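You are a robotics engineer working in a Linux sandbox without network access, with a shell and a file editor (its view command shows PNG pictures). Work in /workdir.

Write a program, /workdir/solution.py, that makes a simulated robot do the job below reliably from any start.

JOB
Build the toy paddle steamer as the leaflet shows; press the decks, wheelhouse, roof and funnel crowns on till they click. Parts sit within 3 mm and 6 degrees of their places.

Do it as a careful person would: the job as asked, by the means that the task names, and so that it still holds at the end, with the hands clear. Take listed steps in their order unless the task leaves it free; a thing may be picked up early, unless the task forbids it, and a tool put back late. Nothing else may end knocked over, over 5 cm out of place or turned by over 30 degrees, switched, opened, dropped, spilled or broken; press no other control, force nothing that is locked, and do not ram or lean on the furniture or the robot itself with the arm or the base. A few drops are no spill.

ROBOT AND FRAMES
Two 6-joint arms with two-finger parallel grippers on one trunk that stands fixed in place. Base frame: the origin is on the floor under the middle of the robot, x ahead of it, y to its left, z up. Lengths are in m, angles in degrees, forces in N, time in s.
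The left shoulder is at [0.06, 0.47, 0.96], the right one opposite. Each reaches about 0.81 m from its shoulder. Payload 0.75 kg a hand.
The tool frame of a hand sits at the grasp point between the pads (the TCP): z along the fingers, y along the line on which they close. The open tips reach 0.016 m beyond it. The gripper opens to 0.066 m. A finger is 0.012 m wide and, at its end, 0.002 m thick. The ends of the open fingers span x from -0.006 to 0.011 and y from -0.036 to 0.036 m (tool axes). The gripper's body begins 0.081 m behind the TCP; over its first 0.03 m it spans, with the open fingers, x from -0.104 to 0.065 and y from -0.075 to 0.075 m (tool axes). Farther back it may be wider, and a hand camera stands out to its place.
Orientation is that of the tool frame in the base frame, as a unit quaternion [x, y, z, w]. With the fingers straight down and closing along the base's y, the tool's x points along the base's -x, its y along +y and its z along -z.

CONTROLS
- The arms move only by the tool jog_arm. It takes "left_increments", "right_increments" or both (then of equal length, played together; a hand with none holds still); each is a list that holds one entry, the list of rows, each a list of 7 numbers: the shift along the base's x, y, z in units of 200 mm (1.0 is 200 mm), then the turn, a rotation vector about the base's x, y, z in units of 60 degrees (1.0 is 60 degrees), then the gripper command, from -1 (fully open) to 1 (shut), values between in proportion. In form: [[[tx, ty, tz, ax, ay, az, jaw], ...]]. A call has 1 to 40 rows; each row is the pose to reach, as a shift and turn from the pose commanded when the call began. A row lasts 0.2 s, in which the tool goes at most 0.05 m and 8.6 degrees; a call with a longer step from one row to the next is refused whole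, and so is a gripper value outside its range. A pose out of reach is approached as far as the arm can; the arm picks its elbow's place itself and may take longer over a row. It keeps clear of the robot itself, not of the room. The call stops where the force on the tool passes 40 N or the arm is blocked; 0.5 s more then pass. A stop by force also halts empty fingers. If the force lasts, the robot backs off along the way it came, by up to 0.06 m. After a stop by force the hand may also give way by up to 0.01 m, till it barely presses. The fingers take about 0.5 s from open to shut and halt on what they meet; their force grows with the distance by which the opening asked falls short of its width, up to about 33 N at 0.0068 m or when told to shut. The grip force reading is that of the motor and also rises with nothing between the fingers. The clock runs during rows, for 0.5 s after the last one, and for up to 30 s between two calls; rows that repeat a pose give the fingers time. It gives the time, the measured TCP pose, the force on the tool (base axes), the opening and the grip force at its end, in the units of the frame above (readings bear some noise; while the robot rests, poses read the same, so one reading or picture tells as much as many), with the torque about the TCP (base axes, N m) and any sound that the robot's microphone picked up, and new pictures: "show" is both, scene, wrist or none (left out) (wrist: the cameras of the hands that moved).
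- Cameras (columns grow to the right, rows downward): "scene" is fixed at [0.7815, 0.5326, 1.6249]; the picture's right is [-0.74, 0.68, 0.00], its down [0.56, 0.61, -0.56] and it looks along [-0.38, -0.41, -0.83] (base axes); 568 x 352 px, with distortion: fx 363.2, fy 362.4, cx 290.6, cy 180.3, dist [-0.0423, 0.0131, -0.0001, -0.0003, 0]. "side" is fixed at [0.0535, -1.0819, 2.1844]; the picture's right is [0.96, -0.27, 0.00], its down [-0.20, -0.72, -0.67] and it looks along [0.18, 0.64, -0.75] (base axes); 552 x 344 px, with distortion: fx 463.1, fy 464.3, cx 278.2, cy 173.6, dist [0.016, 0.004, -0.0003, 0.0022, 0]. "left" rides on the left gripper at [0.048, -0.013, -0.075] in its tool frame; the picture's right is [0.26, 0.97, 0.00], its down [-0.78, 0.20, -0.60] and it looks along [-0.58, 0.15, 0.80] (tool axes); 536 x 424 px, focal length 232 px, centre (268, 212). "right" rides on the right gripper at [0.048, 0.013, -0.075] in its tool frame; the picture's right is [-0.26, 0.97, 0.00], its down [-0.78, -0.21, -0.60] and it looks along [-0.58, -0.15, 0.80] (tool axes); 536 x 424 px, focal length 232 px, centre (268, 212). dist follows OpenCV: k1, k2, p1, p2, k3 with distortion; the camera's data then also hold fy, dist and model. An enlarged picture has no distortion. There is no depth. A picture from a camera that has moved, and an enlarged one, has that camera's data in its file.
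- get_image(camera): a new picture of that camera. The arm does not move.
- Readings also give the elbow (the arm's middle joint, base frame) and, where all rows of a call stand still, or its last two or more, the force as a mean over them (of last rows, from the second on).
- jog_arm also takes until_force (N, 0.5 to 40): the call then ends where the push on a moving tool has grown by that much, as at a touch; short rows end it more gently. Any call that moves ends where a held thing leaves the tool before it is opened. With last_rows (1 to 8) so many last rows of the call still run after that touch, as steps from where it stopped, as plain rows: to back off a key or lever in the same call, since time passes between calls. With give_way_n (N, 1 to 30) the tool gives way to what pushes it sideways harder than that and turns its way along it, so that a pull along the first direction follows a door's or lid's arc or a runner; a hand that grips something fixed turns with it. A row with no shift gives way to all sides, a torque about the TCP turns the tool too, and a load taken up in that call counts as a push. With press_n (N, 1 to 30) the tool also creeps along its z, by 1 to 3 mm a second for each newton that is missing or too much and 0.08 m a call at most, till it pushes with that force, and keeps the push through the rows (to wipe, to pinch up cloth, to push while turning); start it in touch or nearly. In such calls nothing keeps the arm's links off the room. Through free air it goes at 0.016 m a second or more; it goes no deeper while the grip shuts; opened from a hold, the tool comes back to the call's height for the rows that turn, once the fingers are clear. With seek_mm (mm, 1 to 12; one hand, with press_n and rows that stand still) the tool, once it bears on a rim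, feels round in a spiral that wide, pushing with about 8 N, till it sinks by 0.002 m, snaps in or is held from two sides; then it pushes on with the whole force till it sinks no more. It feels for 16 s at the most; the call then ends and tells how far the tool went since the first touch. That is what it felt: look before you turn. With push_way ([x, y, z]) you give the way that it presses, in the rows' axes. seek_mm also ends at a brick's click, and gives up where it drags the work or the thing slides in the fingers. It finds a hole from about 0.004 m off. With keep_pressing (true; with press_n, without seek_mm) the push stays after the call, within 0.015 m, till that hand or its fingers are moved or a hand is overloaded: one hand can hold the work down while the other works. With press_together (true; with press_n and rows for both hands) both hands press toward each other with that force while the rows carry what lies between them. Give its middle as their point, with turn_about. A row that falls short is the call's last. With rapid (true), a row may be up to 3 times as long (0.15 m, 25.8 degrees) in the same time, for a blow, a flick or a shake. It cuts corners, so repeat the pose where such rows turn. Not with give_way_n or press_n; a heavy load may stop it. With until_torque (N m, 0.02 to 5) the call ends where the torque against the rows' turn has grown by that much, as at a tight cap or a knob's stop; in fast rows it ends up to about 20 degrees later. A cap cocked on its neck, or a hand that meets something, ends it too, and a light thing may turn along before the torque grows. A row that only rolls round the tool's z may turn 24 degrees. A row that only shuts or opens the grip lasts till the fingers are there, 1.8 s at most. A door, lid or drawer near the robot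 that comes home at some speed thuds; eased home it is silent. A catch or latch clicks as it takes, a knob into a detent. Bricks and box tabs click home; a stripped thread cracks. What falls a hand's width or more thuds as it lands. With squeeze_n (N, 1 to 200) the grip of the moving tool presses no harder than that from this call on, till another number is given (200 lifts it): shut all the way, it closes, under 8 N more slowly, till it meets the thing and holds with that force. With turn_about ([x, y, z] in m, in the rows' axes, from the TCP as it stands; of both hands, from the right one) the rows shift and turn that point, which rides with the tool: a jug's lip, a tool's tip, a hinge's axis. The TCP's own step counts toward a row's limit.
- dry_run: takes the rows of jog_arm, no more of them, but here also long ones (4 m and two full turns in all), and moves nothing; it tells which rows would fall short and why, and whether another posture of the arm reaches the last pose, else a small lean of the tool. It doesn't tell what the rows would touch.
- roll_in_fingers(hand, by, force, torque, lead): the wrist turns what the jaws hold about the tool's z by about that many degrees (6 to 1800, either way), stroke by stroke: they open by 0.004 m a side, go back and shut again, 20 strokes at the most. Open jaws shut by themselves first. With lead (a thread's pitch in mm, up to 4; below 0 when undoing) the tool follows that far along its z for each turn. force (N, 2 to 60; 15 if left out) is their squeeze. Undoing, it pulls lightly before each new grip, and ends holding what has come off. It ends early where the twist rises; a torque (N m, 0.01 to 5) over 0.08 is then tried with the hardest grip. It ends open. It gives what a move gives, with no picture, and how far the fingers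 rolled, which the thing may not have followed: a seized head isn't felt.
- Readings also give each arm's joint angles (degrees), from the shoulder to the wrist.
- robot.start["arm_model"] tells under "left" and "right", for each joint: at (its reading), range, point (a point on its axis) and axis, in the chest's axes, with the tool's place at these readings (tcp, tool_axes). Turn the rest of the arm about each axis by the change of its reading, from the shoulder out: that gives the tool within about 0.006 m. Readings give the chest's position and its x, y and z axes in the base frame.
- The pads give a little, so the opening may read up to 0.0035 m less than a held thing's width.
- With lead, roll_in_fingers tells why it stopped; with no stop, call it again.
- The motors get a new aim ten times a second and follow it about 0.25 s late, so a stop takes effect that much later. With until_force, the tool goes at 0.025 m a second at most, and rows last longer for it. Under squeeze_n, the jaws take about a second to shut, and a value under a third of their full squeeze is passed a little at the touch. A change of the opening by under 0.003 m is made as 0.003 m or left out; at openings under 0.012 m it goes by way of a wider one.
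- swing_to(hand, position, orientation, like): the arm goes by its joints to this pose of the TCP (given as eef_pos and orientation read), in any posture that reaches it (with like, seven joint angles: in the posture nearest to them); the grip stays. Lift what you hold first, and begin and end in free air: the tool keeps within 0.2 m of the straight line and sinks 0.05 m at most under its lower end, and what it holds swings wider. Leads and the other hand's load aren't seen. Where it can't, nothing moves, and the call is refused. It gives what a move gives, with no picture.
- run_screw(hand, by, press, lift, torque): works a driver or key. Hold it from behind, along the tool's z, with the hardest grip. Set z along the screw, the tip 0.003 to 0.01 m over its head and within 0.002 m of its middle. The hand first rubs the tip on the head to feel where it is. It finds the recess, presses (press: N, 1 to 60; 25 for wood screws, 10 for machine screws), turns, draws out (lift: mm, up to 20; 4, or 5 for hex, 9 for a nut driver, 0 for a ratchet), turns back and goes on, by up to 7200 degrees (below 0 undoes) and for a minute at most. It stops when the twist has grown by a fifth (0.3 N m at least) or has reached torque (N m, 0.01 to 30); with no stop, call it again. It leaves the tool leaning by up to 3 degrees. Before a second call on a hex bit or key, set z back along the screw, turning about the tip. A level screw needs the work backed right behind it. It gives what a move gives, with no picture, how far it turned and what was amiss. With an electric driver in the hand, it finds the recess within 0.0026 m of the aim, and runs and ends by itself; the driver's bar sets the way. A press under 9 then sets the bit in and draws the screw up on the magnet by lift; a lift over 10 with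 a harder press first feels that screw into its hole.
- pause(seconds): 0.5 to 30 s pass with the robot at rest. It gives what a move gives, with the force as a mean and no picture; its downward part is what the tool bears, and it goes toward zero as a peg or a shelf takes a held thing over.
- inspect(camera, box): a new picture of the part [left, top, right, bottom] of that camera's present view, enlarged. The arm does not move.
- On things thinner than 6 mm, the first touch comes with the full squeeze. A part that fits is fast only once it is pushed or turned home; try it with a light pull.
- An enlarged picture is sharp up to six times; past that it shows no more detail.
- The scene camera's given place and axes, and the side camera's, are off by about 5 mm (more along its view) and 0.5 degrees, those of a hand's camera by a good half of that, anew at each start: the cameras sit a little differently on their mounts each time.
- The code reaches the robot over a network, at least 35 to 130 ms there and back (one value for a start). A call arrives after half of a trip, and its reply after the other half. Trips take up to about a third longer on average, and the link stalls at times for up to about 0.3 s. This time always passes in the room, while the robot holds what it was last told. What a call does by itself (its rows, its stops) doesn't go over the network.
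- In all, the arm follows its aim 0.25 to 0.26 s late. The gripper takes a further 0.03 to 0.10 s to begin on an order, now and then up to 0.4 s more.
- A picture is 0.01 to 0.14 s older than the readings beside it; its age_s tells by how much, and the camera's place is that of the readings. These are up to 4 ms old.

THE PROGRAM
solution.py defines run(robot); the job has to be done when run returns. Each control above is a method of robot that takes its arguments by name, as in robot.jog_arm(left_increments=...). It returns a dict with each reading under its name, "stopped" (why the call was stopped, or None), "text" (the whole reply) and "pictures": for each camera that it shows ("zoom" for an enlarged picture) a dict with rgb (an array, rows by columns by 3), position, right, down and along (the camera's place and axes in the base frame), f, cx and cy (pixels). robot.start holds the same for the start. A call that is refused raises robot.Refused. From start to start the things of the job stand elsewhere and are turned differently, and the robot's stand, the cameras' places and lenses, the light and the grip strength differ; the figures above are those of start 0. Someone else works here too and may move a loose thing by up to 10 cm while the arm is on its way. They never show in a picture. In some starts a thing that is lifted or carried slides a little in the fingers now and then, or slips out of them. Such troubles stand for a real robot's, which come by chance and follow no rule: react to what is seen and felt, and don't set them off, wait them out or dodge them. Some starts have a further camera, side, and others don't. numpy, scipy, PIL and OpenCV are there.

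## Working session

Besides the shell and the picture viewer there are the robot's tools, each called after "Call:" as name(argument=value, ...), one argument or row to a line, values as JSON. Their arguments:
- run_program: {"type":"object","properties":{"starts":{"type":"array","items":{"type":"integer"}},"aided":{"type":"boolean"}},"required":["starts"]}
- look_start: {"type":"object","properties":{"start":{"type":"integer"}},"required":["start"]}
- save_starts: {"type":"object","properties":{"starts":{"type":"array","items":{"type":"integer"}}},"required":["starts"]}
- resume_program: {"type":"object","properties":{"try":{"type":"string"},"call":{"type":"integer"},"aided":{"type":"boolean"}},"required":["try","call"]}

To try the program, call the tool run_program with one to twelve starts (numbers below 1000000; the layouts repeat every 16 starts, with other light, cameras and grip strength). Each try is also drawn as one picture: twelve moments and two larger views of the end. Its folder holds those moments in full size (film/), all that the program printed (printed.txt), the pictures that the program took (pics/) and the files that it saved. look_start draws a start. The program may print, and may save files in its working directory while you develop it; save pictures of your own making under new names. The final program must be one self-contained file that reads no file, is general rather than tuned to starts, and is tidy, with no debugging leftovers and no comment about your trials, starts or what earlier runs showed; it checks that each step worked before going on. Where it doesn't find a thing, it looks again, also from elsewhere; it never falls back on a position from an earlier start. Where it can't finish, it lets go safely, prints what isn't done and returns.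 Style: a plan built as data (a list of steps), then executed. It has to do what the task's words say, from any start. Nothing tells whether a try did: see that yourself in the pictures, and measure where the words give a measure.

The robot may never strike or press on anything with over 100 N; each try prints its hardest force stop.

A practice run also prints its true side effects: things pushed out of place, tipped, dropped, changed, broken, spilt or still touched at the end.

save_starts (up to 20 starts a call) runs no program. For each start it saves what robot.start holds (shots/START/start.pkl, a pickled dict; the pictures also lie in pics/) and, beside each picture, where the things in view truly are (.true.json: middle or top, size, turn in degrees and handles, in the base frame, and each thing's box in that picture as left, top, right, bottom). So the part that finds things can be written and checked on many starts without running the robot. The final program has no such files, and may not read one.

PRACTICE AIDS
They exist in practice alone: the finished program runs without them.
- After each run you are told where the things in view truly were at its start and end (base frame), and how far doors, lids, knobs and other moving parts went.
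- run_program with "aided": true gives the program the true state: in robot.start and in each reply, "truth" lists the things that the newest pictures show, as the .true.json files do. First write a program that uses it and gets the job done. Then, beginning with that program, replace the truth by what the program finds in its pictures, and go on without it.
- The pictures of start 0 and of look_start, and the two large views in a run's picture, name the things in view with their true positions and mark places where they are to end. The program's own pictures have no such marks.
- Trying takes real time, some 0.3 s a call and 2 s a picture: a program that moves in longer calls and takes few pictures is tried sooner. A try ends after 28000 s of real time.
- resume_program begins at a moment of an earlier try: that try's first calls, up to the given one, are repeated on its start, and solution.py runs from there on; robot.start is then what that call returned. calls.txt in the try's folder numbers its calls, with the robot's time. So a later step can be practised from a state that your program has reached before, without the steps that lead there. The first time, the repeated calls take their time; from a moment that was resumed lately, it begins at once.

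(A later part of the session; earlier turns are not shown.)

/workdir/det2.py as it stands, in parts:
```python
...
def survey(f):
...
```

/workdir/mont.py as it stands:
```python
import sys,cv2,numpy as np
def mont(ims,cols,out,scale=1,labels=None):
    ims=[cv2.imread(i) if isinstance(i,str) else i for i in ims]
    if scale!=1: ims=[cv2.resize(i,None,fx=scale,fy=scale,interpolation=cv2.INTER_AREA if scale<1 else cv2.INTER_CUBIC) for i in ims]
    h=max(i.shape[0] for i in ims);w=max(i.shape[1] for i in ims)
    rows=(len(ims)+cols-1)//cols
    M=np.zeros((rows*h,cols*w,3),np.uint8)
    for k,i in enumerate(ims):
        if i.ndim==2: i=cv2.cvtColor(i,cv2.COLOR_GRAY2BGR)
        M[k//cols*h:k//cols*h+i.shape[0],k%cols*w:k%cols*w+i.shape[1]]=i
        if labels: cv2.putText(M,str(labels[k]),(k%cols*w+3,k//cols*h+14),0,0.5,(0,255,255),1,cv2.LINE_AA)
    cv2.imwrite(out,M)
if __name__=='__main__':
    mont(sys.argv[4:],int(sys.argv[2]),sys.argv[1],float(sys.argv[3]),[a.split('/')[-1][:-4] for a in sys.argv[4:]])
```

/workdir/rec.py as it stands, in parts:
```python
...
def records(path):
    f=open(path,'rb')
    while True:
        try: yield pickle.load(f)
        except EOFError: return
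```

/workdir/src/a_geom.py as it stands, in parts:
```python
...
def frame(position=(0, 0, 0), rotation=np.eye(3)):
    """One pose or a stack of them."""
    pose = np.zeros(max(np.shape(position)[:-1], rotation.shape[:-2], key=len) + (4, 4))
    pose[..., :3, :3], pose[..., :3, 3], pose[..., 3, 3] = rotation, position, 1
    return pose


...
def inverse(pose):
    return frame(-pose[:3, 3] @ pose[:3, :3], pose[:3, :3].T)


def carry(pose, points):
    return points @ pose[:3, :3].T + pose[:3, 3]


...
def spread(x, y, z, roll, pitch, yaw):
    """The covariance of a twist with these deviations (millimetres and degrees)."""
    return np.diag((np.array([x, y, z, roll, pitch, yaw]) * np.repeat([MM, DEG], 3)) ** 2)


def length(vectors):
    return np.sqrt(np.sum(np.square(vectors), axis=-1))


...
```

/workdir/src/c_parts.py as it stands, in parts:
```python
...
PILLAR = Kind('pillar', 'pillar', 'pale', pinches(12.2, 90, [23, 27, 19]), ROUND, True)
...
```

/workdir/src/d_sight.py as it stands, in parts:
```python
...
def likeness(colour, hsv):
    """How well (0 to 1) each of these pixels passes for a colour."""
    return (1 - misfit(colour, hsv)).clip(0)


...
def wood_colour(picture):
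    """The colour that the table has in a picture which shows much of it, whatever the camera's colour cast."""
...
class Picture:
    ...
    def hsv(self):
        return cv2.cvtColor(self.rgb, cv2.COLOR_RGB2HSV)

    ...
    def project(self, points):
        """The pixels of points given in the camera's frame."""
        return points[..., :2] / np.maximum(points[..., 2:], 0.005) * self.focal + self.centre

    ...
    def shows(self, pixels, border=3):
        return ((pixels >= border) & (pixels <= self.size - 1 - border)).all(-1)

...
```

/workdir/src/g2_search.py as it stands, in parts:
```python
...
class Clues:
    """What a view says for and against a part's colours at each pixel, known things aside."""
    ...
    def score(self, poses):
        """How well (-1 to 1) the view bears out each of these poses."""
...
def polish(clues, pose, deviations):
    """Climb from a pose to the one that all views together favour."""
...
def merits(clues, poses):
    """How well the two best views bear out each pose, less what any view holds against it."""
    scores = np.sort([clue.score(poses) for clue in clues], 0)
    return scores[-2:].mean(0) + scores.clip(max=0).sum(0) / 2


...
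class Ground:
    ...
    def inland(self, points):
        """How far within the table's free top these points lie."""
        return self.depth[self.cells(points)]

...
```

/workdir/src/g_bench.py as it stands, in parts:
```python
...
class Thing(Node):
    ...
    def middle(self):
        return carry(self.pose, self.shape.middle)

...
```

```bash
cd /workdir && grep -E "LEG|MISHAP|stock|adopt.*pillar|pillar.*adopt" runs/053_start52/log.txt | awk '{n=substr($1,2)+0; if(n<=560) print}' | cut -c1-170 | sed -E 's/ +/ /g; s/real.*//' | head -60; cat src/g2_search.py
```

```text
[67 51s] adopt pillar 0 least 0.58 [0.93 0.95 0.84 0.93] [ 0.432 -0.002 0.744] [-0. 0. 1.]
[67 51s] adopt pillar 0 least 0.58 [0.91 0.91 0.88 0.94] [0.514 0.045 0.744] [0. 0. 1.]
[67 51s] adopt pillar 0 least 0.58 [0.97 0.9 0.97 0.77] [ 0.46 -0.046 0.744] [-0. 0. 1.]
[67 51s] adopt pillar 0 least 0.80 [0.12 0.27 0.24 0.19] [ 0.619 -0.459 0.744] [0. 0. 1.]
[67 51s] adopt pillar 0 least 0.58 [0.47 0.3 0.26 0.33] [ 0.674 -0.205 0.751] [ 0.6 -0.8 -0.03]
[67 51s] adopt pillar 0 least 0.60 [0.4 0.47 0.38] [ 0.651 -0.48 0.75 ] [ 0.59 -0.81 -0. ]
[67 51s] adopt pillar 0 least 0.65 [0.55 0.12] [ 0.578 -0.111 0.75 ] [ 0.62 -0.78 0.02]
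[67 51s] adopt pillar 0 least 0.66 [0.45 0.61 0.55 0.46] [ 0.679 -0.16 0.75 ] [ 0.61 -0.79 0.02]
[67 51s] adopt pillar 0 least 0.68 [0.37 0.39 0.39 0.43] [0.715 0.071 0.75 ] [ 0.61 -0.79 -0. ]
[67 51s] adopt pillar 0 least 0.73 [0.55] [ 0.575 -0.031 0.75 ] [ 0.6 -0.8 -0. ]
[67 51s] adopt pillar 0 least 0.75 [0.18 0.3 0.27 0.19] [ 0.62 -0.459 0.744] [-0.02 0.01 1. ]
[67 51s] adopt pillar 0 least 0.82 [] [ 0.558 -0.115 0.75 ] [ 0.62 -0.79 0. ]
[67 51s] adopt pillar 0 least 0.58 [0.45 0.33 0.5 0.32] [ 0.659 -0.239 0.754] [ 0.71 0.7 -0.1 ]
[67 51s] adopt pillar 1 least 0.58 [0.55 0.3 0.32 0.31] [ 0.671 -0.203 0.754] [ 0.66 -0.74 -0.1 ]
[67 51s] adopt pillar 1 least 0.58 [0.55 0.46 0.33 0.39] [ 0.655 -0.234 0.761] [ 0.85 -0.08 -0.51]
[67 51s] adopt pillar 0 least 0.58 [0.38 0.51 0.44] [ 0.655 -0.482 0.747] [ 0.55 -0.82 0.12]
[67 51s] adopt pillar 1 least 0.58 [0.4 0.48 0.42] [ 0.655 -0.483 0.746] [0.47 0.87 0.12]
[67 51s] adopt pillar 1 least 0.58 [0.43 0.46 0.48 0.4 ] [ 0.642 -0.474 0.757] [ 0.64 -0.76 0.12]
[67 51s] adopt pillar 1 least 0.58 [0.35 0.35 0.47 0.4 ] [ 0.64 -0.473 0.758] [0.42 0.9 0.13]
[67 51s] adopt pillar 1 least 0.58 [0.42 0.41 0.28] [ 0.629 -0.468 0.767] [-0.27 0.41 -0.87]
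[67 51s] adopt pillar 1 least 0.58 [0.38 0.22 0.38] [ 0.619 -0.46 0.778] [-0.15 0.32 -0.94]
[67 51s] adopt pillar 0 least 0.58 [0.44 0.34 0.29 0.48] [0.703 0.032 0.752] [0.86 0.52 0.03]
[67 51s] adopt pillar 1 least 0.58 [0.43 0.4 0.47 0.56] [0.696 0.034 0.758] [ 0.49 -0.81 -0.32]
[67 51s] adopt pillar 1 least 0.58 [0.34 0.46 0.38 0.51] [0.714 0.068 0.749] [ 0.62 -0.77 0.14]
[67 51s] adopt pillar 0 least 0.61 [] [ 0.543 -0.123 0.759] [ 0.89 -0.2 -0.4 ]
[67 51s] adopt pillar 1 least 0.61 [] [ 0.575 -0.105 0.74 ] [ 0.63 -0.66 0.41]
[67 51s] adopt pillar 1 least 0.61 [] [ 0.56 -0.139 0.747] [0.94 0.33 0.11]
[67 51s] adopt pillar 0 least 0.65 [0.51 0.54 0.9 ] [ 0.547 -0.068 0.759] [0.97 0.09 0.22]
[67 51s] adopt pillar 1 least 0.65 [0.64 0.64 0.82 0.31] [ 0.549 -0.036 0.769] [ 0.81 -0.59 0.03]
[67 51s] adopt pillar 1 least 0.65 [0.47 0.63 0.59 0.67] [ 0.553 -0.056 0.757] [ 0.82 -0.49 0.3 ]
[67 51s] adopt pillar 1 least 0.65 [0.62 0.74 0.44 0.85] [ 0.54 -0.075 0.77 ] [ 0.59 0.8 -0.06]
[67 51s] adopt pillar 1 least 0.65 [0.72 0.59 0.42 0.73] [ 0.551 -0.037 0.766] [-1. 0.07 0.04]
[67 51s] adopt pillar 1 least 0.65 [0.5 0.35 0.62] [ 0.577 -0.029 0.763] [ 0.5 -0.86 0.06]
[67 51s] adopt pillar 1 least 0.65 [0.58 0.79 0.85 0.65] [ 0.563 -0.026 0.764] [-0.95 0.31 0. ]
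[67 51s] adopt pillar 1 least 0.65 [0.63 0.63 0.61 0.52] [ 0.548 -0.06 0.763] [-0.96 0.18 0.19]
[67 51s] adopt pillar 1 least 0.65 [0.54 0.42 0.27 0.48] [ 0.538 -0.096 0.764] [0.72 0.69 0.09]
[67 51s] stock ['pillar', 'flag'] 0.7438866989052191
[88 95s] adopt pillar 0 least 0.74 [] [ 0.673 -0.128 0.744] [0. 0. 1.]
[88 95s] adopt pillar 1 least 0.74 [] [ 0.679 -0.136 0.744] [0. 0. 1.]
[88 95s] adopt pillar 0 least 0.79 [] [ 0.689 -0.017 0.744] [0. 0. 1.]
[88 95s] adopt pillar 0 least 0.82 [] [ 0.659 -0.108 0.744] [0. 0. 1.]
[88 95s] adopt pillar 1 least 0.82 [] [ 0.653 -0.1 0.744] [0. 0. 1.]
[88 95s] adopt pillar 0 least 0.84 [] [ 0.666 -0.158 0.744] [0. 0. 1.]
[88 95s] adopt pillar 0 least 0.70 [0.4 0.59] [0.701 0.003 0.744] [ 0.04 -0.03 1. ]
[88 95s] adopt pillar 0 least 0.70 [] [ 0.703 -0.161 0.751] [ 0.62 -0.79 -0.02]
[88 95s] adopt pillar 0 least 0.70 [0.43 0.44 0.28 0.32] [0.736 0.265 0.75 ] [ 0.6 -0.8 0.03]
[88 95s] adopt pillar 0 least 0.70 [0.23 0.31 0.28 0.3 ] [0.736 0.252 0.75 ] [ 0.59 -0.81 0.01]
[88 95s] adopt pillar 0 least 0.70 [] [ 0.695 -0.213 0.75 ] [ 0.61 -0.79 0.02]
[88 95s] adopt pillar 0 least 0.72 [0.29 0.36 0.37 0.41] [0.731 0.233 0.75 ] [ 0.59 -0.8 0. ]
[88 95s] adopt pillar 0 least 0.73 [0.43 0.4 0.41 0.45] [0.742 0.278 0.75 ] [ 0.59 -0.81 0.01]
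[88 95s] adopt pillar 0 least 0.74 [0.34 0.33 0.25] [0.717 0.065 0.75 ] [ 0.59 -0.81 0.01]
[88 95s] adopt pillar 0 least 0.58 [0.44 0.43 0.37] [0.683 0.044 0.763] [-0.01 0.93 -0.37]
[88 95s] adopt pillar 1 least 0.58 [0.39 0.21 0.26] [0.708 0.07 0.751] [-0.84 0.49 0.24]
[88 95s] adopt pillar 1 least 0.58 [0.36 0.32 0.29] [0.711 0.069 0.755] [ 0.57 -0.82 0.04]
[88 95s] adopt pillar 0 least 0.58 [0.46 0.53] [0.696 0.007 0.784] [ 0.1 0.07 -0.99]
[88 95s] adopt pillar 1 least 0.58 [0.44 0.51] [0.681 0.017 0.792] [ 0.09 0.15 -0.99]
[88 95s] adopt pillar 1 least 0.58 [0.48 0.46] [0.696 0.011 0.744] [-0.14 0.11 0.99]
[88 95s] adopt pillar 1 least 0.58 [0.45 0.39] [0.66 0.038 0.774] [-0.31 0.88 0.36]
[88 95s] adopt pillar 1 least 0.58 [0.5 0.51] [0.688 0.02 0.75 ] [-0.48 0.57 0.67]
[88 95s] adopt pillar 1 least 0.58 [0.32 0.47] [0.684 0.02 0.753] [-0.12 0.12 0.99]
from g_bench import *


# ---------------------------------------------------------------- searching by colour

LIGHT = {'white', 'pale', 'steel', 'striped'}
ALIKE = {'white': LIGHT, 'pale': LIGHT | {'grey'}, 'steel': LIGHT | {'grey'}, 'striped': LIGHT | {'orange'},
         'grey': LIGHT | {'grey', 'black'}, 'brown': {'brown', 'orange', 'red'}, 'yellow': {'yellow', 'orange'},
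         'cream': {'cream', 'yellow'}, 'dusk': set(COLOURS), 'black': set(COLOURS) - {'white', 'cream'}}


@functools.cache
def silhouette(kind, direction, up):
    """Points on a part and just beside it as seen along a direction, their colours and their weights."""
    shape, sight = kind.shape, unit(np.array(direction, float))
    across = np.linalg.svd(sight[None])[2][1:]
    flat = (shape.corners - shape.middle) @ across.T
    step = math.sqrt(ConvexHull(flat).volume / 300)
    margin = max(1, 2.5 * MM / step)
    (u0, v0), (u1, v1) = flat.min(0) - (margin + 1.4) * step, flat.max(0) + (margin + 1.4) * step
    grid = np.moveaxis(np.mgrid[u0:u1:step, v0:v1:step], 0, -1)
    rays = unit(grid @ across + 50 * sight)
    depth, _, colour, normal = cast([(shape, frame(50 * sight - shape.middle))], rays.reshape(-1, 3))
    depth, colour = depth.reshape(grid.shape[:2]), shaded(colour, normal, up).reshape(grid.shape[:2])
    gap, nearest = ndimage.distance_transform_edt(np.isinf(depth), return_indices=True)
    points = rays * depth[tuple(nearest)][..., None] + shape.middle - 50 * sight
    inside, beside = np.flatnonzero(gap == 0), np.flatnonzero((gap > margin) & (gap <= margin + 1))
    random = np.random.default_rng(0)
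    inside, beside = random.permutation(inside)[:110], random.permutation(beside)[:50]
    weights = np.where(colour.ravel()[inside] == 'dusk', 0.4, 1)
    return (np.insert(points.reshape(-1, 3)[np.r_[inside, beside]], 3, 1, 1).T.astype(np.float32),
            np.array([kind.palette.index(name) for name in colour.ravel()[np.r_[inside, beside]]]),
            np.r_[weights / weights.sum(), np.full(len(beside), 1 / len(beside))])


class Clues:
    """What a view says for and against a part's colours at each pixel, known things aside."""

    def __init__(self, view, kind, things):
        self.view, self.kind, self.camera = view, kind, view.camera
        covers = view.covers(things)
        covered = np.any(list(covers.values()), 0)
        self.votes = np.zeros((len(kind.palette), *view.size[::-1] + 2), np.float32)
        strictness = 1 if kind.colour in ('white', 'pale', 'steel', 'grey', 'black') else 0.4
        wooden = likeness('table', view.hsv)
        against = (0.2 + 0.6 * wooden * (view.hsv[..., 2] > 0.45)) * ~covered
        self.votes[0, 1:-1, 1:-1] = 0.5 * strictness * (wooden - 1) * ~covered
        for index, colour in enumerate(kind.palette[1:], 1):
            like = view.map_of(colour)
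            for other in covers.keys() & ALIKE.get(colour, {colour}):
                like[covers[other] > 0] = 0
            self.votes[index, 1:-1, 1:-1] = like - (1 - like) * against
            self.votes[0, 1:-1, 1:-1] = np.minimum(self.votes[0, 1:-1, 1:-1], -1.6 * strictness * like * (colour == kind.colour))

    def score(self, poses):
        """How well (-1 to 1) the view bears out each of these poses."""
        ups = np.rint(poses[:, 2, :3] * (self.kind.colour in METALS)).astype(int)
        poses = inverse(self.camera) @ poses
        middles = poses[:, :3, :3] @ self.kind.shape.middle + poses[:, :3, 3]
        rows = np.flatnonzero(self.view.shows(self.view.project(middles), -100))
        directions = np.rint(4 * np.einsum('ni,nij->nj', unit(middles), poses[:, :3, :3]))[rows].astype(int)
        keys, scores = np.c_[directions, ups[rows]] @ 9 ** np.arange(6), np.zeros(len(poses))
        lens = np.c_[np.eye(3, 2) * self.view.focal, [*self.view.centre + 1.5, 1]]
        projections = (lens @ poses[:, :3]).swapaxes(0, 1).astype(np.float32)
        for key, first in zip(*np.unique(keys, return_index=True)):
            points, colours, weights = silhouette(self.kind, tuple(directions[first]), tuple(ups[rows[first]]))
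            chosen = rows[keys == key]
            across, down, ahead = projections[:, chosen] @ points
            columns, lines = (across / ahead).astype(int), (down / ahead).astype(int)
            places = np.ravel_multi_index((colours, lines, columns), self.votes.shape, mode='clip')
            scores[chosen] = self.votes.take(places) @ weights
        return np.maximum(scores, scores / 4)

    def proposals(self, rotations, spots):
        """The few poses about these spots on the table that this view favours most."""
        shape, eye, floor = self.kind.shape, self.camera[:3, 3], spots[0, 2]
        spots = spots + Z * shape.middle[2]
        pixels = self.view.project(carry(inverse(self.camera), spots))
        shown = self.view.shows(pixels, 0)
        window = round(1.3 * shape.girth * self.view.focal / (eye[2] - floor))
        density = cv2.blur(self.votes[1, 1:-1, 1:-1].clip(0), (window, window))
        spots = spots[shown][density[tuple(np.rint(pixels[shown]).astype(int).T[::-1])] > 0.1]
        heights = floor - ((shape.corners - shape.middle) @ rotations[:, 2].T).min(0)
        middles = eye + (spots - eye)[:, None] * ((heights - eye[2]) / (spots[:, 2:] - eye[2]))[..., None]
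        poses = frame(middles - rotations @ shape.middle, rotations).reshape(-1, 4, 4)
        return leaders(shape, poses, self.score(poses), 8)


def leaders(shape, poses, scores, count):
    """The best poses with a positive score, no two of them at one place."""
    middles, chosen = poses[:, :3, :3] @ shape.middle + poses[:, :3, 3], []
    while len(chosen) < count and (scores > 0).any():
        chosen.append(scores.argmax())
        scores = np.where(length(middles - middles[chosen[-1]]) < 0.7 * shape.radius, 0, scores)
    return poses[chosen]


@functools.cache
def attitudes(kind, ups):
    """The rotations that point one of these directions of a part upward, look-alikes left out."""
    step = np.clip(5 * MM / kind.shape.radius, 10 * DEG, 20 * DEG)
    return kind.distinct([turn(Z * yaw) @ Rotation.align_vectors([Z], [up])[0].as_matrix()
                          for up in ups for yaw in np.arange(0, math.tau, step)], 0.6 * step)


@functools.cache
def tumbles(kind):
    """Rotations of a part all round, look-alikes left out."""
    return kind.distinct(Rotation.random(3000, 0).as_matrix(), 16 * DEG)


def polish(clues, pose, deviations):
    """Climb from a pose to the one that all views together favour."""
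    middle, random = clues[0].kind.shape.middle, np.random.default_rng(0)
    for scale in (1, 1, 0.7, 0.5, 0.35, 0.25):
        twists = random.standard_normal((120, 6)) * np.sqrt(np.diag(deviations)) * scale
        rotations = Rotation.from_rotvec(twists[:, 3:]).as_matrix() @ pose[:3, :3]
        poses = frame(carry(pose, middle) + twists[:, :3] - rotations @ middle, rotations)
        best = np.argsort(-sum(clue.score(poses) for clue in clues))[:5]
        pose = nudged(pose @ frame(middle), twists[best].mean(0)) @ frame(-middle)
    return pose


def merits(clues, poses):
    """How well the two best views bear out each pose, less what any view holds against it."""
    scores = np.sort([clue.score(poses) for clue in clues], 0)
    return scores[-2:].mean(0) + scores.clip(max=0).sum(0) / 2


def search(clues, ground, floor, ups, lifts, tilt=0):
    """Poses at which the views seem to show a part, with their merits, the best first."""
    kind, poses, loose = clues[0].kind, [np.zeros((0, 4, 4))], len(ups) > 1
    pitch, margin = 2 * MM + kind.shape.girth / 7, max(2 * kind.shape.girth - 50 * MM, (4 + 20 * loose) * MM)
    spots = np.mgrid[0.15:0.8:pitch, -0.72:0.62:pitch, :1].reshape(3, -1).T + Z * floor
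    spots = spots[ground.inland(spots) > -margin - 15 * MM]
    for clue in clues:
        for pose in clue.proposals(attitudes(kind, ups), spots):
            toward = clue.camera[:3, 3] - carry(pose, kind.shape.middle)
            poses.append(shifted(pose, np.outer(lifts, toward / toward[2]) * MM))
    poses = np.concatenate(poses)
    poses, found = poses[ground.inland(carry_all(poses, kind.shape.middle[None])[:, 0]) > -margin], []
    deviations = spread(2.5, 2.5, 2 * (len(lifts) > 1), tilt * loose, tilt * loose, 12 if loose else 6)
    for pose in leaders(kind.shape, poses, merits(clues, poses), 8):
        witnesses = [clue for clue in clues if clue.score(pose[None])[0] > 0]
        pose = polish(witnesses, pose, deviations)
        rivals = [pose]
        if loose and len(lifts) > 1:
            turned = frame(carry(pose, kind.shape.middle), tumbles(kind)) @ frame(-kind.shape.middle)
            rivals += [polish(witnesses, turned[row], deviations) for row in np.argsort(-merits(clues, turned))[:2]]
        found += zip(merits(clues, np.array(rivals)), rivals)
    return sorted(found, key=lambda pair: -pair[0])


def clashes(bench, thing):
    """Whether a part would reach well into the table or into a known thing."""
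    return thing.kind.pinches and (thing.corners[:, 2].min() < bench.floor - 4 * MM or any(
        other.shape.contains(carry(inverse(other.pose), thing.corners), 2.5 * MM) for other in bench.things))


def adopt(bench, clues, poses, covariance, least):
    """Take a part among the known things, at that one of these poses where its edges fit best, if well enough."""
    def fits(thing, scores):
        qualities = (bench.measure(clues[index].view, thing) for index in np.argsort(-scores) if scores[index])
        return (quality for quality in qualities if quality is not None)

    belief, kind = bench.belief, clues[0].kind
    before = best = None, (), belief.mean, belief.covariance
    for pose, scores in zip(poses, np.transpose([clue.score(poses) for clue in clues])):
        *_, belief.mean, belief.covariance = before
        thing = Thing(kind, bench.table, inverse(bench.table.pose) @ pose, covariance)
        remaining = fits(thing, scores)
        qualities = list(itertools.islice(remaining, 4))
        bench.note('adopt', kind.name, int(pose is not poses[0] and (pose != poses[0]).any()), 'least %.2f' % least, np.round(qualities, 2), thing.pose[:3, 3].round(3), thing.pose[2, :3].round(2))  # DEV
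        qualities += [0.4] * (len(qualities) < 2)
        quality = np.average(qualities, weights=(1, 1, 1, 0.5)[:len(qualities)])
        if quality > least and not clashes(bench, thing):
            least, best = quality, (thing, remaining, belief.mean, belief.covariance)
    thing, remaining, belief.mean, belief.covariance = best
    if thing:
        list(itertools.islice(remaining, 4))
        bench.things.append(thing)
    return thing


def mistaken(bench, view, thing):
    """Whether a close view shows that a part lies another way round than was thought; if so, that is put right."""
    others, scores, poses = [other for other in bench.things if other is not thing], [], []
    clues, axes = Clues(view, thing.kind, others), in_axes(view.camera[:3, :3])
    doubt = thing.doubt_from(view.arm.camera)[1] + axes.T @ spread(2, 2, 0.5, 0.1, 0.1, 3) @ axes
    for pose in thing.kind.doubles(thing.pose):
        fit = fit_shape(view, thing.shape, inverse(view.camera) @ pose, doubt, view.scene(others))
        poses.append(view.camera @ fit.pose if fit else pose)
        scores.append(fit.quality + clues.score(poses[-1][None])[0] if fit and fit.quality > GOOD_FIT else 0)
    if max(scores) < scores[0] + 0.06:
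        return False
    bench.note('MISTAKEN', thing.kind.name, np.round(scores, 2))  # DEV
    thing.put(bench.table, inverse(bench.table.pose) @ poses[np.argmax(scores)], spread(2, 2, 1, 2, 2, 3))
    bench.measure(view, thing)
    return True


STAND_WIDTH, STAND_HEIGHT, STAND_LEAN = 430 * MM, 270 * MM, 30 * DEG


class Ground:
    """Where the table is bare or bears known things, and where the two leaflet stands are."""
    CELL = 4 * MM
    GRID = np.moveaxis(np.mgrid[0:1:CELL, -0.8:0.8:CELL, :1][..., 0], 0, -1)

    def __init__(self, views, things, floor):
        grid, wood, total = self.GRID + Z * floor, 0, 0.004
        for view in views:
            points = carry(inverse(view.camera), grid)
            seen = ~np.any(list(view.covers(things).values()), 0)
            layers = np.stack([seen, seen * likeness('table', view.hsv) * (view.hsv[..., 2] > 0.35)], -1)
            layers = cv2.remap(layers.astype(np.float32), view.project(points).astype(np.float32), None, cv2.INTER_LINEAR)
            weight = (points[..., 2] > 0.01) * unit(view.camera[:3, 3] - grid)[..., 2] ** 4
            total, wood = total + weight * layers[..., 0], wood + weight * layers[..., 1]
        top = (wood > 0.6 * total) | self.under(thing.corners for thing in things)
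        labels = ndimage.label(ndimage.binary_opening(ndimage.binary_closing(top, iterations=2), iterations=4))[0]
        top = labels == 1 + np.bincount(labels.ravel())[1:].argmax()
        top = ndimage.binary_fill_holes(top | ndimage.binary_closing(top, np.ones((3, 3)), 10))
        self.depth = (ndimage.distance_transform_edt(top) - ndimage.distance_transform_edt(~top)) * self.CELL
        self.stands = self.foot_line(2 * wood / total - 1 + 0.004 / total)

    def foot_line(self, woodiness):
        """The middle of the stands' common foot line: the pose at which their outline best parts wood from card."""
        def contrast(poses):
            return (woodiness[self.cells(carry_all(poses, outside))] - woodiness[self.cells(carry_all(poses, inside))]).sum(-1)

        gaps = np.resize([3, 7, 12, 24], 200)[:, None] * MM
        edge = np.r_[np.linspace(Y, -Y, 160) * STAND_WIDTH, np.linspace(0 * X, 0.12 * X, 40) - Y * STAND_WIDTH]
        outside, inside = (edge + sign * gaps * np.repeat([X, Y], (160, 40), 0) for sign in (-1, 1))
        best = np.array([700, -50, 0])
        for steps in ((12, 25, 2), (3, 12, 0.4), (1, 2, 0.1)):
            tries = best + np.mgrid[-12:13, -12:13, -12:13].reshape(3, -1).T * steps
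            rotations = Rotation.from_rotvec(tries * Z * DEG).as_matrix()
            best = tries[contrast(frame(tries * (MM, MM, 0), rotations)).argmax()]
        return at(*best[:2], yaw=best[2])

    def stand_gap(self, points, floor):
        """About how far these points are from the stands; the left one leans away, the right one this way."""
        x, y, z = np.moveaxis(carry(inverse(self.stands), points - Z * floor), -1, 0)
        left = np.maximum(z * math.sin(STAND_LEAN) - x * math.cos(STAND_LEAN), -y)
        right = np.maximum(np.minimum(z / 5, 22 * MM) - x, y)
        return np.max([np.minimum(left, right), abs(y) - STAND_WIDTH, z - STAND_HEIGHT], 0)

    def under(self, outlines):
        """The cells beneath any of these sets of corners."""
        mask = np.zeros(self.GRID.shape[:2], np.uint8)
        for corners in outlines:
            cv2.fillConvexPoly(mask, cv2.convexHull(np.stack(self.cells(corners)[::-1], -1)), 1)
        return mask > 0

    def inland(self, points):
        """How far within the table's free top these points lie."""
        return self.depth[self.cells(points)]

    def cells(self, points):
        cells = np.rint((points[..., :2] - self.GRID[0, 0, :2]) / self.CELL).astype(np.int32)
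        return tuple(np.moveaxis(np.clip(cells, 0, np.int32(self.GRID.shape[:2]) - 1), -1, 0))
```

```bash
cd /workdir && grep -E "LEG|MISHAP" runs/053_start52/log.txt | awk '{n=substr($1,2)+0; if(n<=700) print}' | sed -E 's/ +/ /g; s/real.*//; s/pinch.*spare//' | cut -c1-120 | head -30; cat t17.py det2.py | head -90
```

```text
[112 127s] LEG roof -> table right cost 6.5 tilt 5/5 skew 0  [16. 16.] [ 0.47 -0.17] [ 0.45 -0.27] 
[137 188s] LEG paddle wheel -> table right cost 7.9 tilt 3/2 skew 0  [16. 16.] [ 0.43 -0.1 ] [ 0.45 -0.63] 
[158 217s] LEG hull -> hull right cost 7.4 tilt 10/10 skew 0  [16. 16.] [ 0.54 -0.1 ] [ 0.48 -0.11] 
[184 248s] LEG motor -> table left cost 22.0 tilt 5/5 skew 0  [16. 16.] [0.43 0.25] [ 0.38 -0.02] 
[209 277s] LEG motor -> motor right cost 10.8 tilt 5/5 skew 0  [16. 10.] [ 0.38 -0.01] [ 0.53 -0.16] 
[243 317s] LEG ballast -> ballast right cost 17.8 tilt 15/15 skew 0  [16. 10.] [0.42 0.06] [ 0.45 -0.13] 
[275 350s] LEG TOW main deck left 42.6 [-0.019 0.005 -0. ] [ 3. 43. 8.] 41
[289 383s] LEG main deck -> table left cost 80.5 tilt 30/30 skew 22  [23. 16.] [0.63 0.16] [ 0.53 -0.01] 
[312 418s] LEG main deck -> table right cost 34.7 tilt 35/35 skew 16  [21. 16.] [ 0.51 -0.01] [ 0.35 -0.59] 
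[338 456s] LEG main deck -> main deck right cost 7.2 tilt 5/5 skew 0  [16. 10.] [ 0.37 -0.56] [ 0.49 -0.15] 
[376 503s] LEG paddle wheel -> paddle wheel right cost 13.0 tilt 12/13 skew 0  [16. 16.] [ 0.45 -0.63] [ 0.59 -0.19] 
[409 542s] LEG saloon -> table left cost 25.4 tilt 25/25 skew 0  [16. 16.] [0.49 0.31] [ 0.5 -0.01] 
[433 574s] LEG saloon -> saloon right cost 9.0 tilt 20/20 skew 0  [16. 16.] [ 0.5 -0.02] [ 0.48 -0.15] 
[466 616s] LEG pillar -> aft port pillar right cost 6.0 tilt 5/5 skew 0  [16. 16.] [ 0.46 -0.04] [ 0.53 -0.19] 
[496 647s] LEG pillar -> aft starboard pillar right cost 6.7 tilt 10/10 skew 0  [16. 16.] [ 0.43 -0. ] [ 0.54 -0.15] 
[530 683s] LEG pillar -> forward port pillar right cost 11.1 tilt 35/25 skew 0  [16. 16.] [ 0.53 -0.09] [ 0.41 -0.15] 
[532 693s] MISHAP the pillar is not where it was
[609 763s] LEG pillar -> forward port pillar right cost 13.0 tilt 30/30 skew 0  [16. 16.] [0.51 0.04] [ 0.41 -0.14] 
[644 820s] MISHAP no pillar is to be seen
from x2 import *
from mont import mont
def survey(folder):
    """replay take_stock, return builder and views"""
    class B(Logged):
        def note(s,*a): pass
        def panorama(s,*a):
            v=super().panorama(*a); s.views.append(v); return v
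    b=B(Play(folder)); b.views=[]; b.take_stock(); return b
if __name__=='__main__':
    b=survey(sys.argv[1])
    mont([(v.rgb[...,::-1].clip(0,1)*255).astype(np.uint8) for v in b.views[:12]],4,'v/a.png',.33,range(12))
    pickle.dump([( (v.rgb.clip(0,1)*255).astype(np.uint8),v.camera,v.focal,v.centre) for v in b.views]+[b.floor],open('v/sv.pkl','wb'))
"""Replay surveys; print adoptions; save layouts to v/lay*.pkl and overlays of the stands."""
from reg import *
import types
from mont import mont
LAY=pickle.load(open('/workdir/layouts.pkl','rb'))
class B(Logged):
    def note(s,*a): s.notes.append(a)
    def hunt(s,*a): pass
    def panorama(s,*a):
        v=(next(s.given,None) or s.views[-1]) if s.given else super().panorama(*a); s.views.append(v); return v
def survey(f):
    if f[:3] in ('016','017'):
        st,log=pickle.load(open(f'/workdir/runs/{f}/log.pkl','rb')); b=B(types.SimpleNamespace(start=st))
        def gen():
            for i,l in list(enumerate(log))[::4]:
                arm=b.arms[l['hand']=='right']; arm.read(l['read']); b.wood.setdefault(arm,wood_colour(l)); v=View(sharpened(l,[(m['box'],m) for m in log[i+1:i+3]]),b.wood[arm],arm); b.measure_fingers(v); yield v
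        b.given=gen()
    else: b=B(Play(f)); b.given=None
    b.views=[]; b.notes=[]; b.take_stock(); return b
def one(f):
    b=survey(f); s=int(f.split('start')[1]); A=[(a[1],a[2],float(a[3][6:]),float(np.mean(a[4][:3])) if len(a[4]) else 0) for a in b.notes if a[0]=='adopt']
    bad=[t['name'] for t in LAY[s%16] if min(length((x.middle-t['centre'])[:2]) for x in b.things)>.028]
    print(f,'missing',[k.name for k in b.missing],bad or '',(b.ground.stands[:2,3]/MM).round(),' '.join('%s%s %.2f/%.2f'%(k,'~'*(y>0),q,l) for k,y,l,q in A if q<l+.1 and (not y or q>l-.05)),flush=True)
    if f[:3] in ('016','017'): pickle.dump(([(t.kind.name,t.local) for t in b.things],b.ground),open(f'v/lay{s}.pkl','wb'))
    ims=[]
    for k in (3,6):
        v=b.views[k]; im=(v.rgb[...,::-1].clip(0,1)*255).astype(np.uint8).copy()
        for P in ([(0,430,0),(0,0,0),(156,0,270),(156,430,270),(0,430,0)],[(0,0,0),(0,-430,0),(170,-430,0),(22,-430,270),(22,0,270),(170,0,0),(0,0,0)]):
            P=np.concatenate([np.linspace(p,q,30) for p,q in zip(P,P[1:])])*MM; c=carry(inverse(v.camera),carry(b.ground.stands,P)+Z*b.floor)
            for p in v.project(c[c[:,2]>.01]): cv2.circle(im,tuple(p.astype(int).tolist()),4,(255,0,255),-1)
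        ims.append(cv2.resize(im,None,fx=.22,fy=.22,interpolation=cv2.INTER_AREA))
    return ims
if __name__=='__main__':
    import multiprocessing as mp
    F=sorted((os.path.basename(p) for a in sys.argv[1:] for p in glob.glob(f'runs/{a}*')),key=lambda f:int(f.split('start')[1]))
    mont(sum(mp.Pool(2).map(one,F),[]),6,'v/a.png')
```

```bash
cd /workdir && cat > t60.py <<'E'
from det2 import *
f=sys.argv[1]; b=survey(f); p=np.array(eval(sys.argv[2])); kind=PILLAR
print([(t.kind.name,t.middle.round(3)) for t in b.things if length((t.middle-p)[:2])<.09])
pose=frame((p[0],p[1],b.floor))
cl=[Clues(v,kind,b.things) for v in b.views]
pose=polish(cl,pose,spread(4,4,0,0,0,0)); print(pose[:3,3],merits(cl,pose[None]),np.round([c.score(pose[None])[0] for c in cl],2))
ims=[];lab=[]
for i,c in enumerate(cl):
    if c.score(pose[None])[0]:
        v=c.view; q=v.project(carry(inverse(v.camera),carry(pose,kind.shape.middle))[None])[0].astype(int)
        if not v.shows(q[None],-60)[0]: continue
        cr=lambda a:cv2.resize(cv2.getRectSubPix(a,(110,110),(float(q[0]),float(q[1]))),(176,176))
        a=cr((v.rgb[...,::-1].clip(0,1)*255).astype(np.uint8)); m=cr(cv2.cvtColor(((c.votes[1,1:-1,1:-1]+1)*127).astype(np.uint8),cv2.COLOR_GRAY2BGR))
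        ims.append(np.vstack([a,m])); lab.append(i)
mont(ims,6,'v/a.png',1,lab)
E
python t60.py 053_start52 "(0.399,0.170,0.76)"; grep -n -A32 "^COLOURS" src/d_sight.py
```

```text
[('motor', array([0.426, 0.254, 0.754]))]
[0.4   0.172 0.744] [0.825] [ 0.    0.    0.    0.    0.    0.81  0.85  0.   -0.01  0.8   0.    0.    0.    0.17  0.    0.  ]
9:COLOURS = {
10-    'table': ((27, 38), (0.26, 0.56), (0.25, 1.20)),
11-    'beech': ((26, 38), (0.36, 0.72), (0.25, 1.20)),
12-    'red': ((-15, 10), (0.40, 1.00), (0.14, 1.30)),
13-    'orange': ((13, 27), (0.68, 1.00), (0.22, 1.30)),
14-    'yellow': ((35, 58), (0.64, 1.00), (0.25, 1.40)),
15-    'cream': ((42, 58), (0.41, 0.85), (0.40, 1.40)),
16-    'brass': ((33, 58), (0.38, 0.90), (0.32, 1.40)),
17-    'green': ((85, 142), (0.33, 1.00), (0.12, 1.20)),
18-    'teal': ((152, 198), (0.30, 1.00), (0.12, 1.20)),
19-    'blue': ((208, 242), (0.35, 1.00), (0.14, 1.30)),
20-    'brown': ((16, 27), (0.60, 0.95), (0.18, 0.68)),
21-    'white': ((-180, 180), (0.00, 0.21), (0.50, 2.00)),
22-    'pale': ((-180, 180), (0.00, 0.28), (0.45, 2.00)),
23-    'steel': ((-180, 180), (0.00, 0.17), (0.45, 2.00)),
24-    'grey': ((-180, 180), (0.00, 0.22), (0.18, 0.62)),
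25-    'dusk': ((-180, 180), (0.00, 1.00), (0.00, 0.50)),
26-    'black': ((-180, 180), (0.00, 1.00), (0.00, 0.28)),
27-}
28-
29-
30-def misfit(colour, hsv):
31-    """How far each of these pixels lies outside a colour's range; 1 is clearly outside."""
32-    if colour == 'striped':
33-        return np.minimum(misfit('orange', hsv), misfit('white', hsv))
34-    (h0, h1), (s0, s1), (v0, v1) = COLOURS[colour]
35-    hue = 180 - abs(180 - abs(hsv[..., 0] - (h0 + h1) / 2)) - (h1 - h0) / 2
36-    saturation = np.maximum(s0 - hsv[..., 1], hsv[..., 1] - s1)
37-    value = np.maximum(v0 - hsv[..., 2], hsv[..., 2] - v1)
38-    return np.maximum(hue / 4, np.maximum(saturation, value) / 0.08).clip(0)
39-
40-
41-def likeness(colour, hsv):
```

View /workdir/v/a.png

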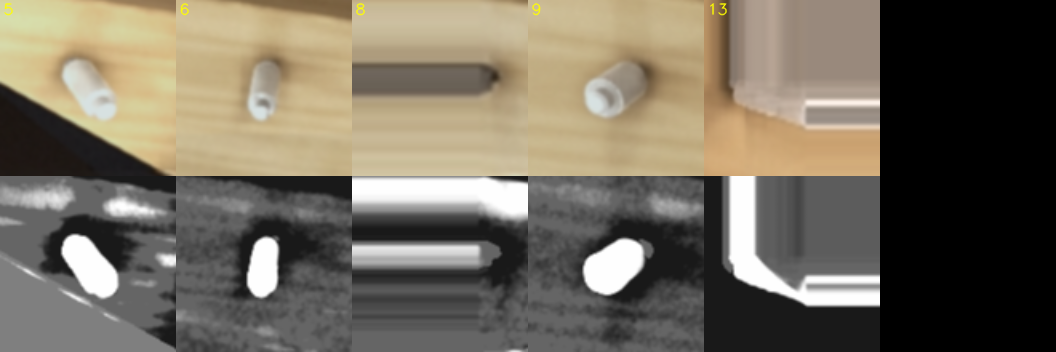

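```bash
cd /workdir && cat > t61.py <<'E'
from det2 import *
f=sys.argv[1]; b=survey(f); g=b.ground
print(g.inland(np.array([.4,.172,0])), {a.side:w for a,w in b.wood.items()})
m=cv2.cvtColor((np.clip(g.depth*2000+128,0,255)).astype(np.uint8),cv2.COLOR_GRAY2BGR); m[g.depth<0,:2]//=3
ims=[cv2.resize(m[::-1,::-1],(400,316))]
for i in (5,6,9):
    v=b.views[i]; ims.append(cv2.resize((v.rgb[...,::-1].clip(0,1)*255).astype(np.uint8),(400,316),interpolation=cv2.INTER_AREA))
for i in (6,9):
    v=b.views[i]; ims.append(cv2.resize(cv2.cvtColor((likeness('table',v.hsv)*255).astype(np.uint8),cv2.COLOR_GRAY2BGR),(400,316),interpolation=cv2.INTER_AREA))
mont(ims,3,'v/a.png',1,['map',5,6,9,6,9])
for i,v in enumerate(b.views):
    q=v.project(carry(inverse(v.camera),np.array([[.37,.14,b.floor],[.33,.3,b.floor],[.35,-.2,b.floor]])))
    print(i,[np.median(v.hsv[int(y)-5:int(y)+5,int(x)-5:int(x)+5].reshape(-1,3),0).round(2) if v.shows(np.array([[x,y]]),8)[0] else '' for x,y in q])
E
python t61.py 053_start52 | sed 's/array//g; s/, dtype=float32//g'; sed -n 41,135p src/d_sight.py
```

```text
-0.05727128425310542 {'right': ([0.729, 0.651, 0.498]), 'left': ([0.945, 0.78 , 0.6  ])}
0 [([16.43,  0.27,  0.08]), '', ([34.9 ,  0.34,  0.8 ])]
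1 [([21.98,  0.35,  0.11]), '', ([35.62,  0.36,  0.8 ])]
2 ['', '', ([30.29,  0.36,  0.17])]
3 ['', '', '']
4 ['', '', ([35.33,  0.37,  0.81])]
5 [([53.87,  0.27,  0.85]), ([28.27,  0.39,  0.14]), ([56.63,  0.21,  0.85])]
6 [([40.8 ,  0.32,  0.8 ]), ([27.35,  0.4 ,  0.27]), '']
7 [([330.57,   0.09,   0.07]), ([18.61,  0.67,  0.06]), '']
8 ['', ([28.7 ,  0.29,  0.23]), '']
9 [([41.46,  0.29,  0.79]), ([27.12,  0.33,  0.18]), '']
10 ['', '', '']
11 ['', '', '']
12 ['', '', '']
13 ['', '', '']
14 ['', '', '']
15 ['', '', '']
def likeness(colour, hsv):
    """How well (0 to 1) each of these pixels passes for a colour."""
    return (1 - misfit(colour, hsv)).clip(0)


def shaded(colours, normals, up):
    """These colours of surfaces as they appear: metal is bright only where it faces up."""
    return np.where(np.isin(colours, METALS) & (normals @ up < 0.5), 'dusk', colours)


def camera_pose(picture):
    axes = np.array([picture['right'], picture['down'], picture['along']], float).T
    return frame(picture['position'], turn(turn_vector(axes)))


def wood_colour(picture):
    """The colour that the table has in a picture which shows much of it, whatever the camera's colour cast."""
    rgb = cv2.blur(picture['rgb'], (3, 3)) / np.float32(255)
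    spots = carry(inverse(camera_pose(picture)), np.mgrid[0.36:0.58:0.005, -0.4:0.3:0.005, 0.74:1].reshape(3, -1).T)
    places = spots[None, :, :2] / spots[:, 2:] * picture['f'] + (picture['cx'], picture['cy'])
    middling = cv2.remap(rgb, places.astype(np.float32), None, cv2.INTER_NEAREST)[0]
    rough = np.median(middling[middling.min(1) > 0.5 * np.percentile(middling.min(1), 85)], 0)
    hue, saturation, value = cv2.split(cv2.cvtColor(rgb * (WOOD / rough), cv2.COLOR_RGB2HSV))
    wooden = (abs(hue - 37) < 15) & (abs(saturation - 0.36) < 0.18) & (value > 0.38)
    return np.median(rgb[wooden & (value >= np.percentile(value[wooden], 30))], axis=0)


def sharpened(whole, tiles):
    """A picture at twice its size, with (box, enlarged picture) tiles pasted in."""
    rgb = cv2.resize(whole['rgb'], None, fx=2, fy=2, interpolation=cv2.INTER_CUBIC)
    for (left, top, right, bottom), tile in tiles:
        part = rgb[2 * top:2 * bottom, 2 * left:2 * right]
        part[:] = np.minimum(cv2.resize(tile['rgb'], part.shape[1::-1]) * (part.mean() / tile['rgb'].mean()), 255)
    return dict(whole, rgb=rgb, **{key: 2 * whole[key] for key in ('f', 'cx', 'cy')})


class Picture:
    """A hand camera's picture, colour-balanced on the table's wood."""

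    def __init__(self, picture, wood):
        self.focal, self.up = picture['f'], camera_pose(picture)[2, :3]
        self.centre = np.array([picture['cx'], picture['cy']]) - 0.5
        raw = cv2.GaussianBlur(picture['rgb'].astype(np.float32) / 255, (0, 0), 0.8)
        self.size = np.array(raw.shape[1::-1])
        self.rgb = raw * (WOOD / wood)

    def hsv(self):
        return cv2.cvtColor(self.rgb, cv2.COLOR_RGB2HSV)

    def map_of(self, colour):
        """How well each pixel passes for a colour, its surroundings considered."""
        like = likeness(colour, self.hsv)
        if colour == 'striped':
            for stripe in ('orange', 'white'):
                like *= ndimage.maximum_filter(like * likeness(stripe, self.hsv), round(self.focal / 12))
            like = ndimage.grey_closing(like, 5)
        if colour == 'pale':
            around = cv2.medianBlur((self.hsv[..., 1] * 255).astype(np.uint8), min(round(self.focal / 5) | 1, 255))
            like *= np.clip((np.minimum(around / 255, 0.4) - self.hsv[..., 1] - 0.035) / 0.05, 0, 1)
        return like

    def project(self, points):
        """The pixels of points given in the camera's frame."""
        return points[..., :2] / np.maximum(points[..., 2:], 0.005) * self.focal + self.centre

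    def rays(self, pixels):
        flat = (pixels - self.centre) / self.focal
        return unit(np.concatenate([flat, np.ones_like(flat[..., :1])], -1))

    def shows(self, pixels, border=3):
        return ((pixels >= border) & (pixels <= self.size - 1 - border)).all(-1)

    def sample(self, pixels):
        return cv2.remap(self.rgb, pixels.astype(np.float32), None, cv2.INTER_LINEAR,
                         borderMode=cv2.BORDER_REPLICATE)


# ---------------------------------------------------------------- fitting a shape to edges

class Outline:
    """Points on the edges that a shape would show; poses are in the camera's frame."""

    def __init__(self, picture, shape, pose, others):
        segments = shape.segments(-pose[:3, 3] @ pose[:3, :3])
        distance = length(carry(pose, shape.middle))
        which, along = dotted(segments, max(shape.radius / 45, 1 * MM, 3 * distance / picture.focal))
        step = segments[which, 1] - segments[which, 0]
        local = segments[which, 0] + along[:, None] * step
        points = carry(pose, local)
        placed = [(shape, pose)] + others
        rows = np.flatnonzero(picture.shows(picture.project(points)))
        step = unit(step) @ pose[:3, :3].T
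        grazing = 1 / np.maximum(length(np.cross(step, unit(points))), 0.25)
        rows = rows[cast(placed, unit(points[rows]))[0] > length(points[rows]) - 1.3 * MM * grazing[rows]]
```

View /workdir/v/a.png

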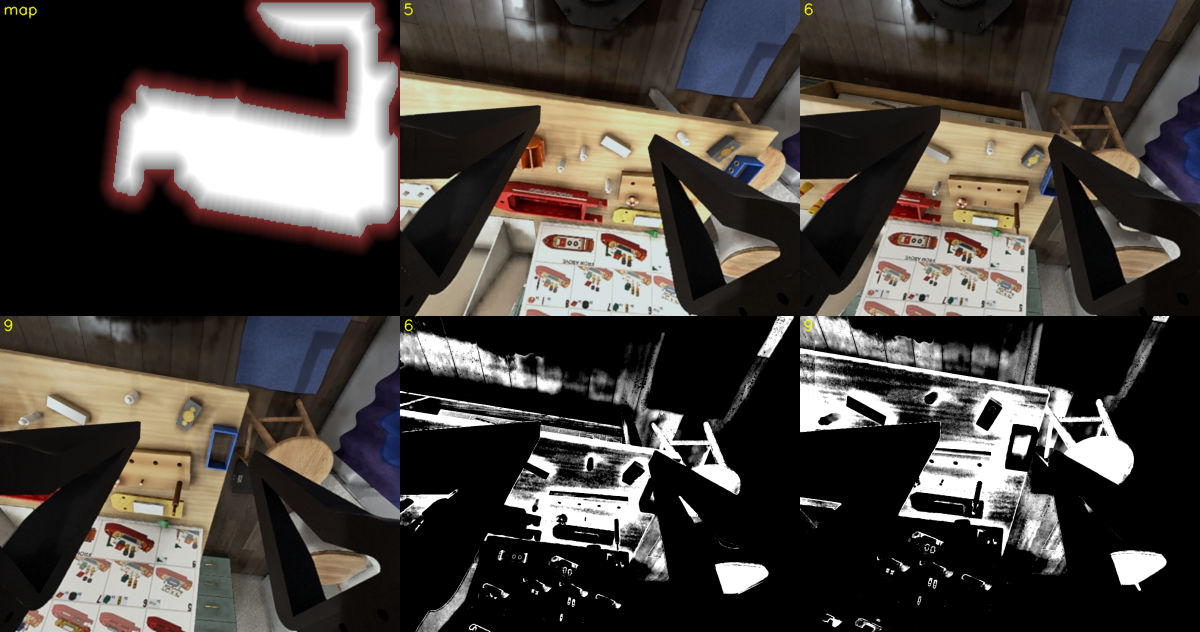

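```bash
cd /workdir && cat > t62.py <<'E'
from x2 import *
import glob
for d in sorted(sum((glob.glob(f'runs/{a}*') for a in sys.argv[1:]),[])):
    W={'left':[],'right':[]}
    for name,kw,out in itertools.islice(records(d+'/rec.pkl'),68):
        if name=='get_image': W[kw['camera']].append(wood_colour(out['pictures'][kw['camera']]))
    for s,w in W.items():
        w=np.array(w); hsv=cv2.cvtColor((w*WOOD/w[0]).astype(np.float32)[None],cv2.COLOR_RGB2HSV)[0]
        if w[0].max()>.88 or abs(np.median(hsv[:5,0])-hsv[0,0])>2.5: print(d[5:],s,'max',w.max(1)[:5].round(2),'hue',hsv[:5,0].round(),'sat',hsv[:5,1].round(2))
E
python t62.py 044 045 049 052 053
```

```text
044_start26 left max [0.98 0.86 0.75 0.45 0.91] hue [36. 35. 34. 28. 35.] sat [0.34 0.33 0.33 0.22 0.32]
049_start156 left max [0.92 0.92 1.   0.85 0.89] hue [36. 34. 37. 37. 36.] sat [0.34 0.33 0.31 0.29 0.34]
052_start27 left max [0.73 0.71 0.69 0.37 0.76] hue [36. 32. 32. 19. 36.] sat [0.34 0.34 0.35 0.13 0.33]
052_start40 right max [0.92 0.86 0.84 0.88 0.8 ] hue [36. 35. 35. 36. 36.] sat [0.34 0.32 0.32 0.32 0.33]
053_start52 left max [0.95 0.86 0.81 0.35 0.85] hue [36. 38. 36. 32. 39.] sat [0.34 0.35 0.37 0.18 0.33]
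```

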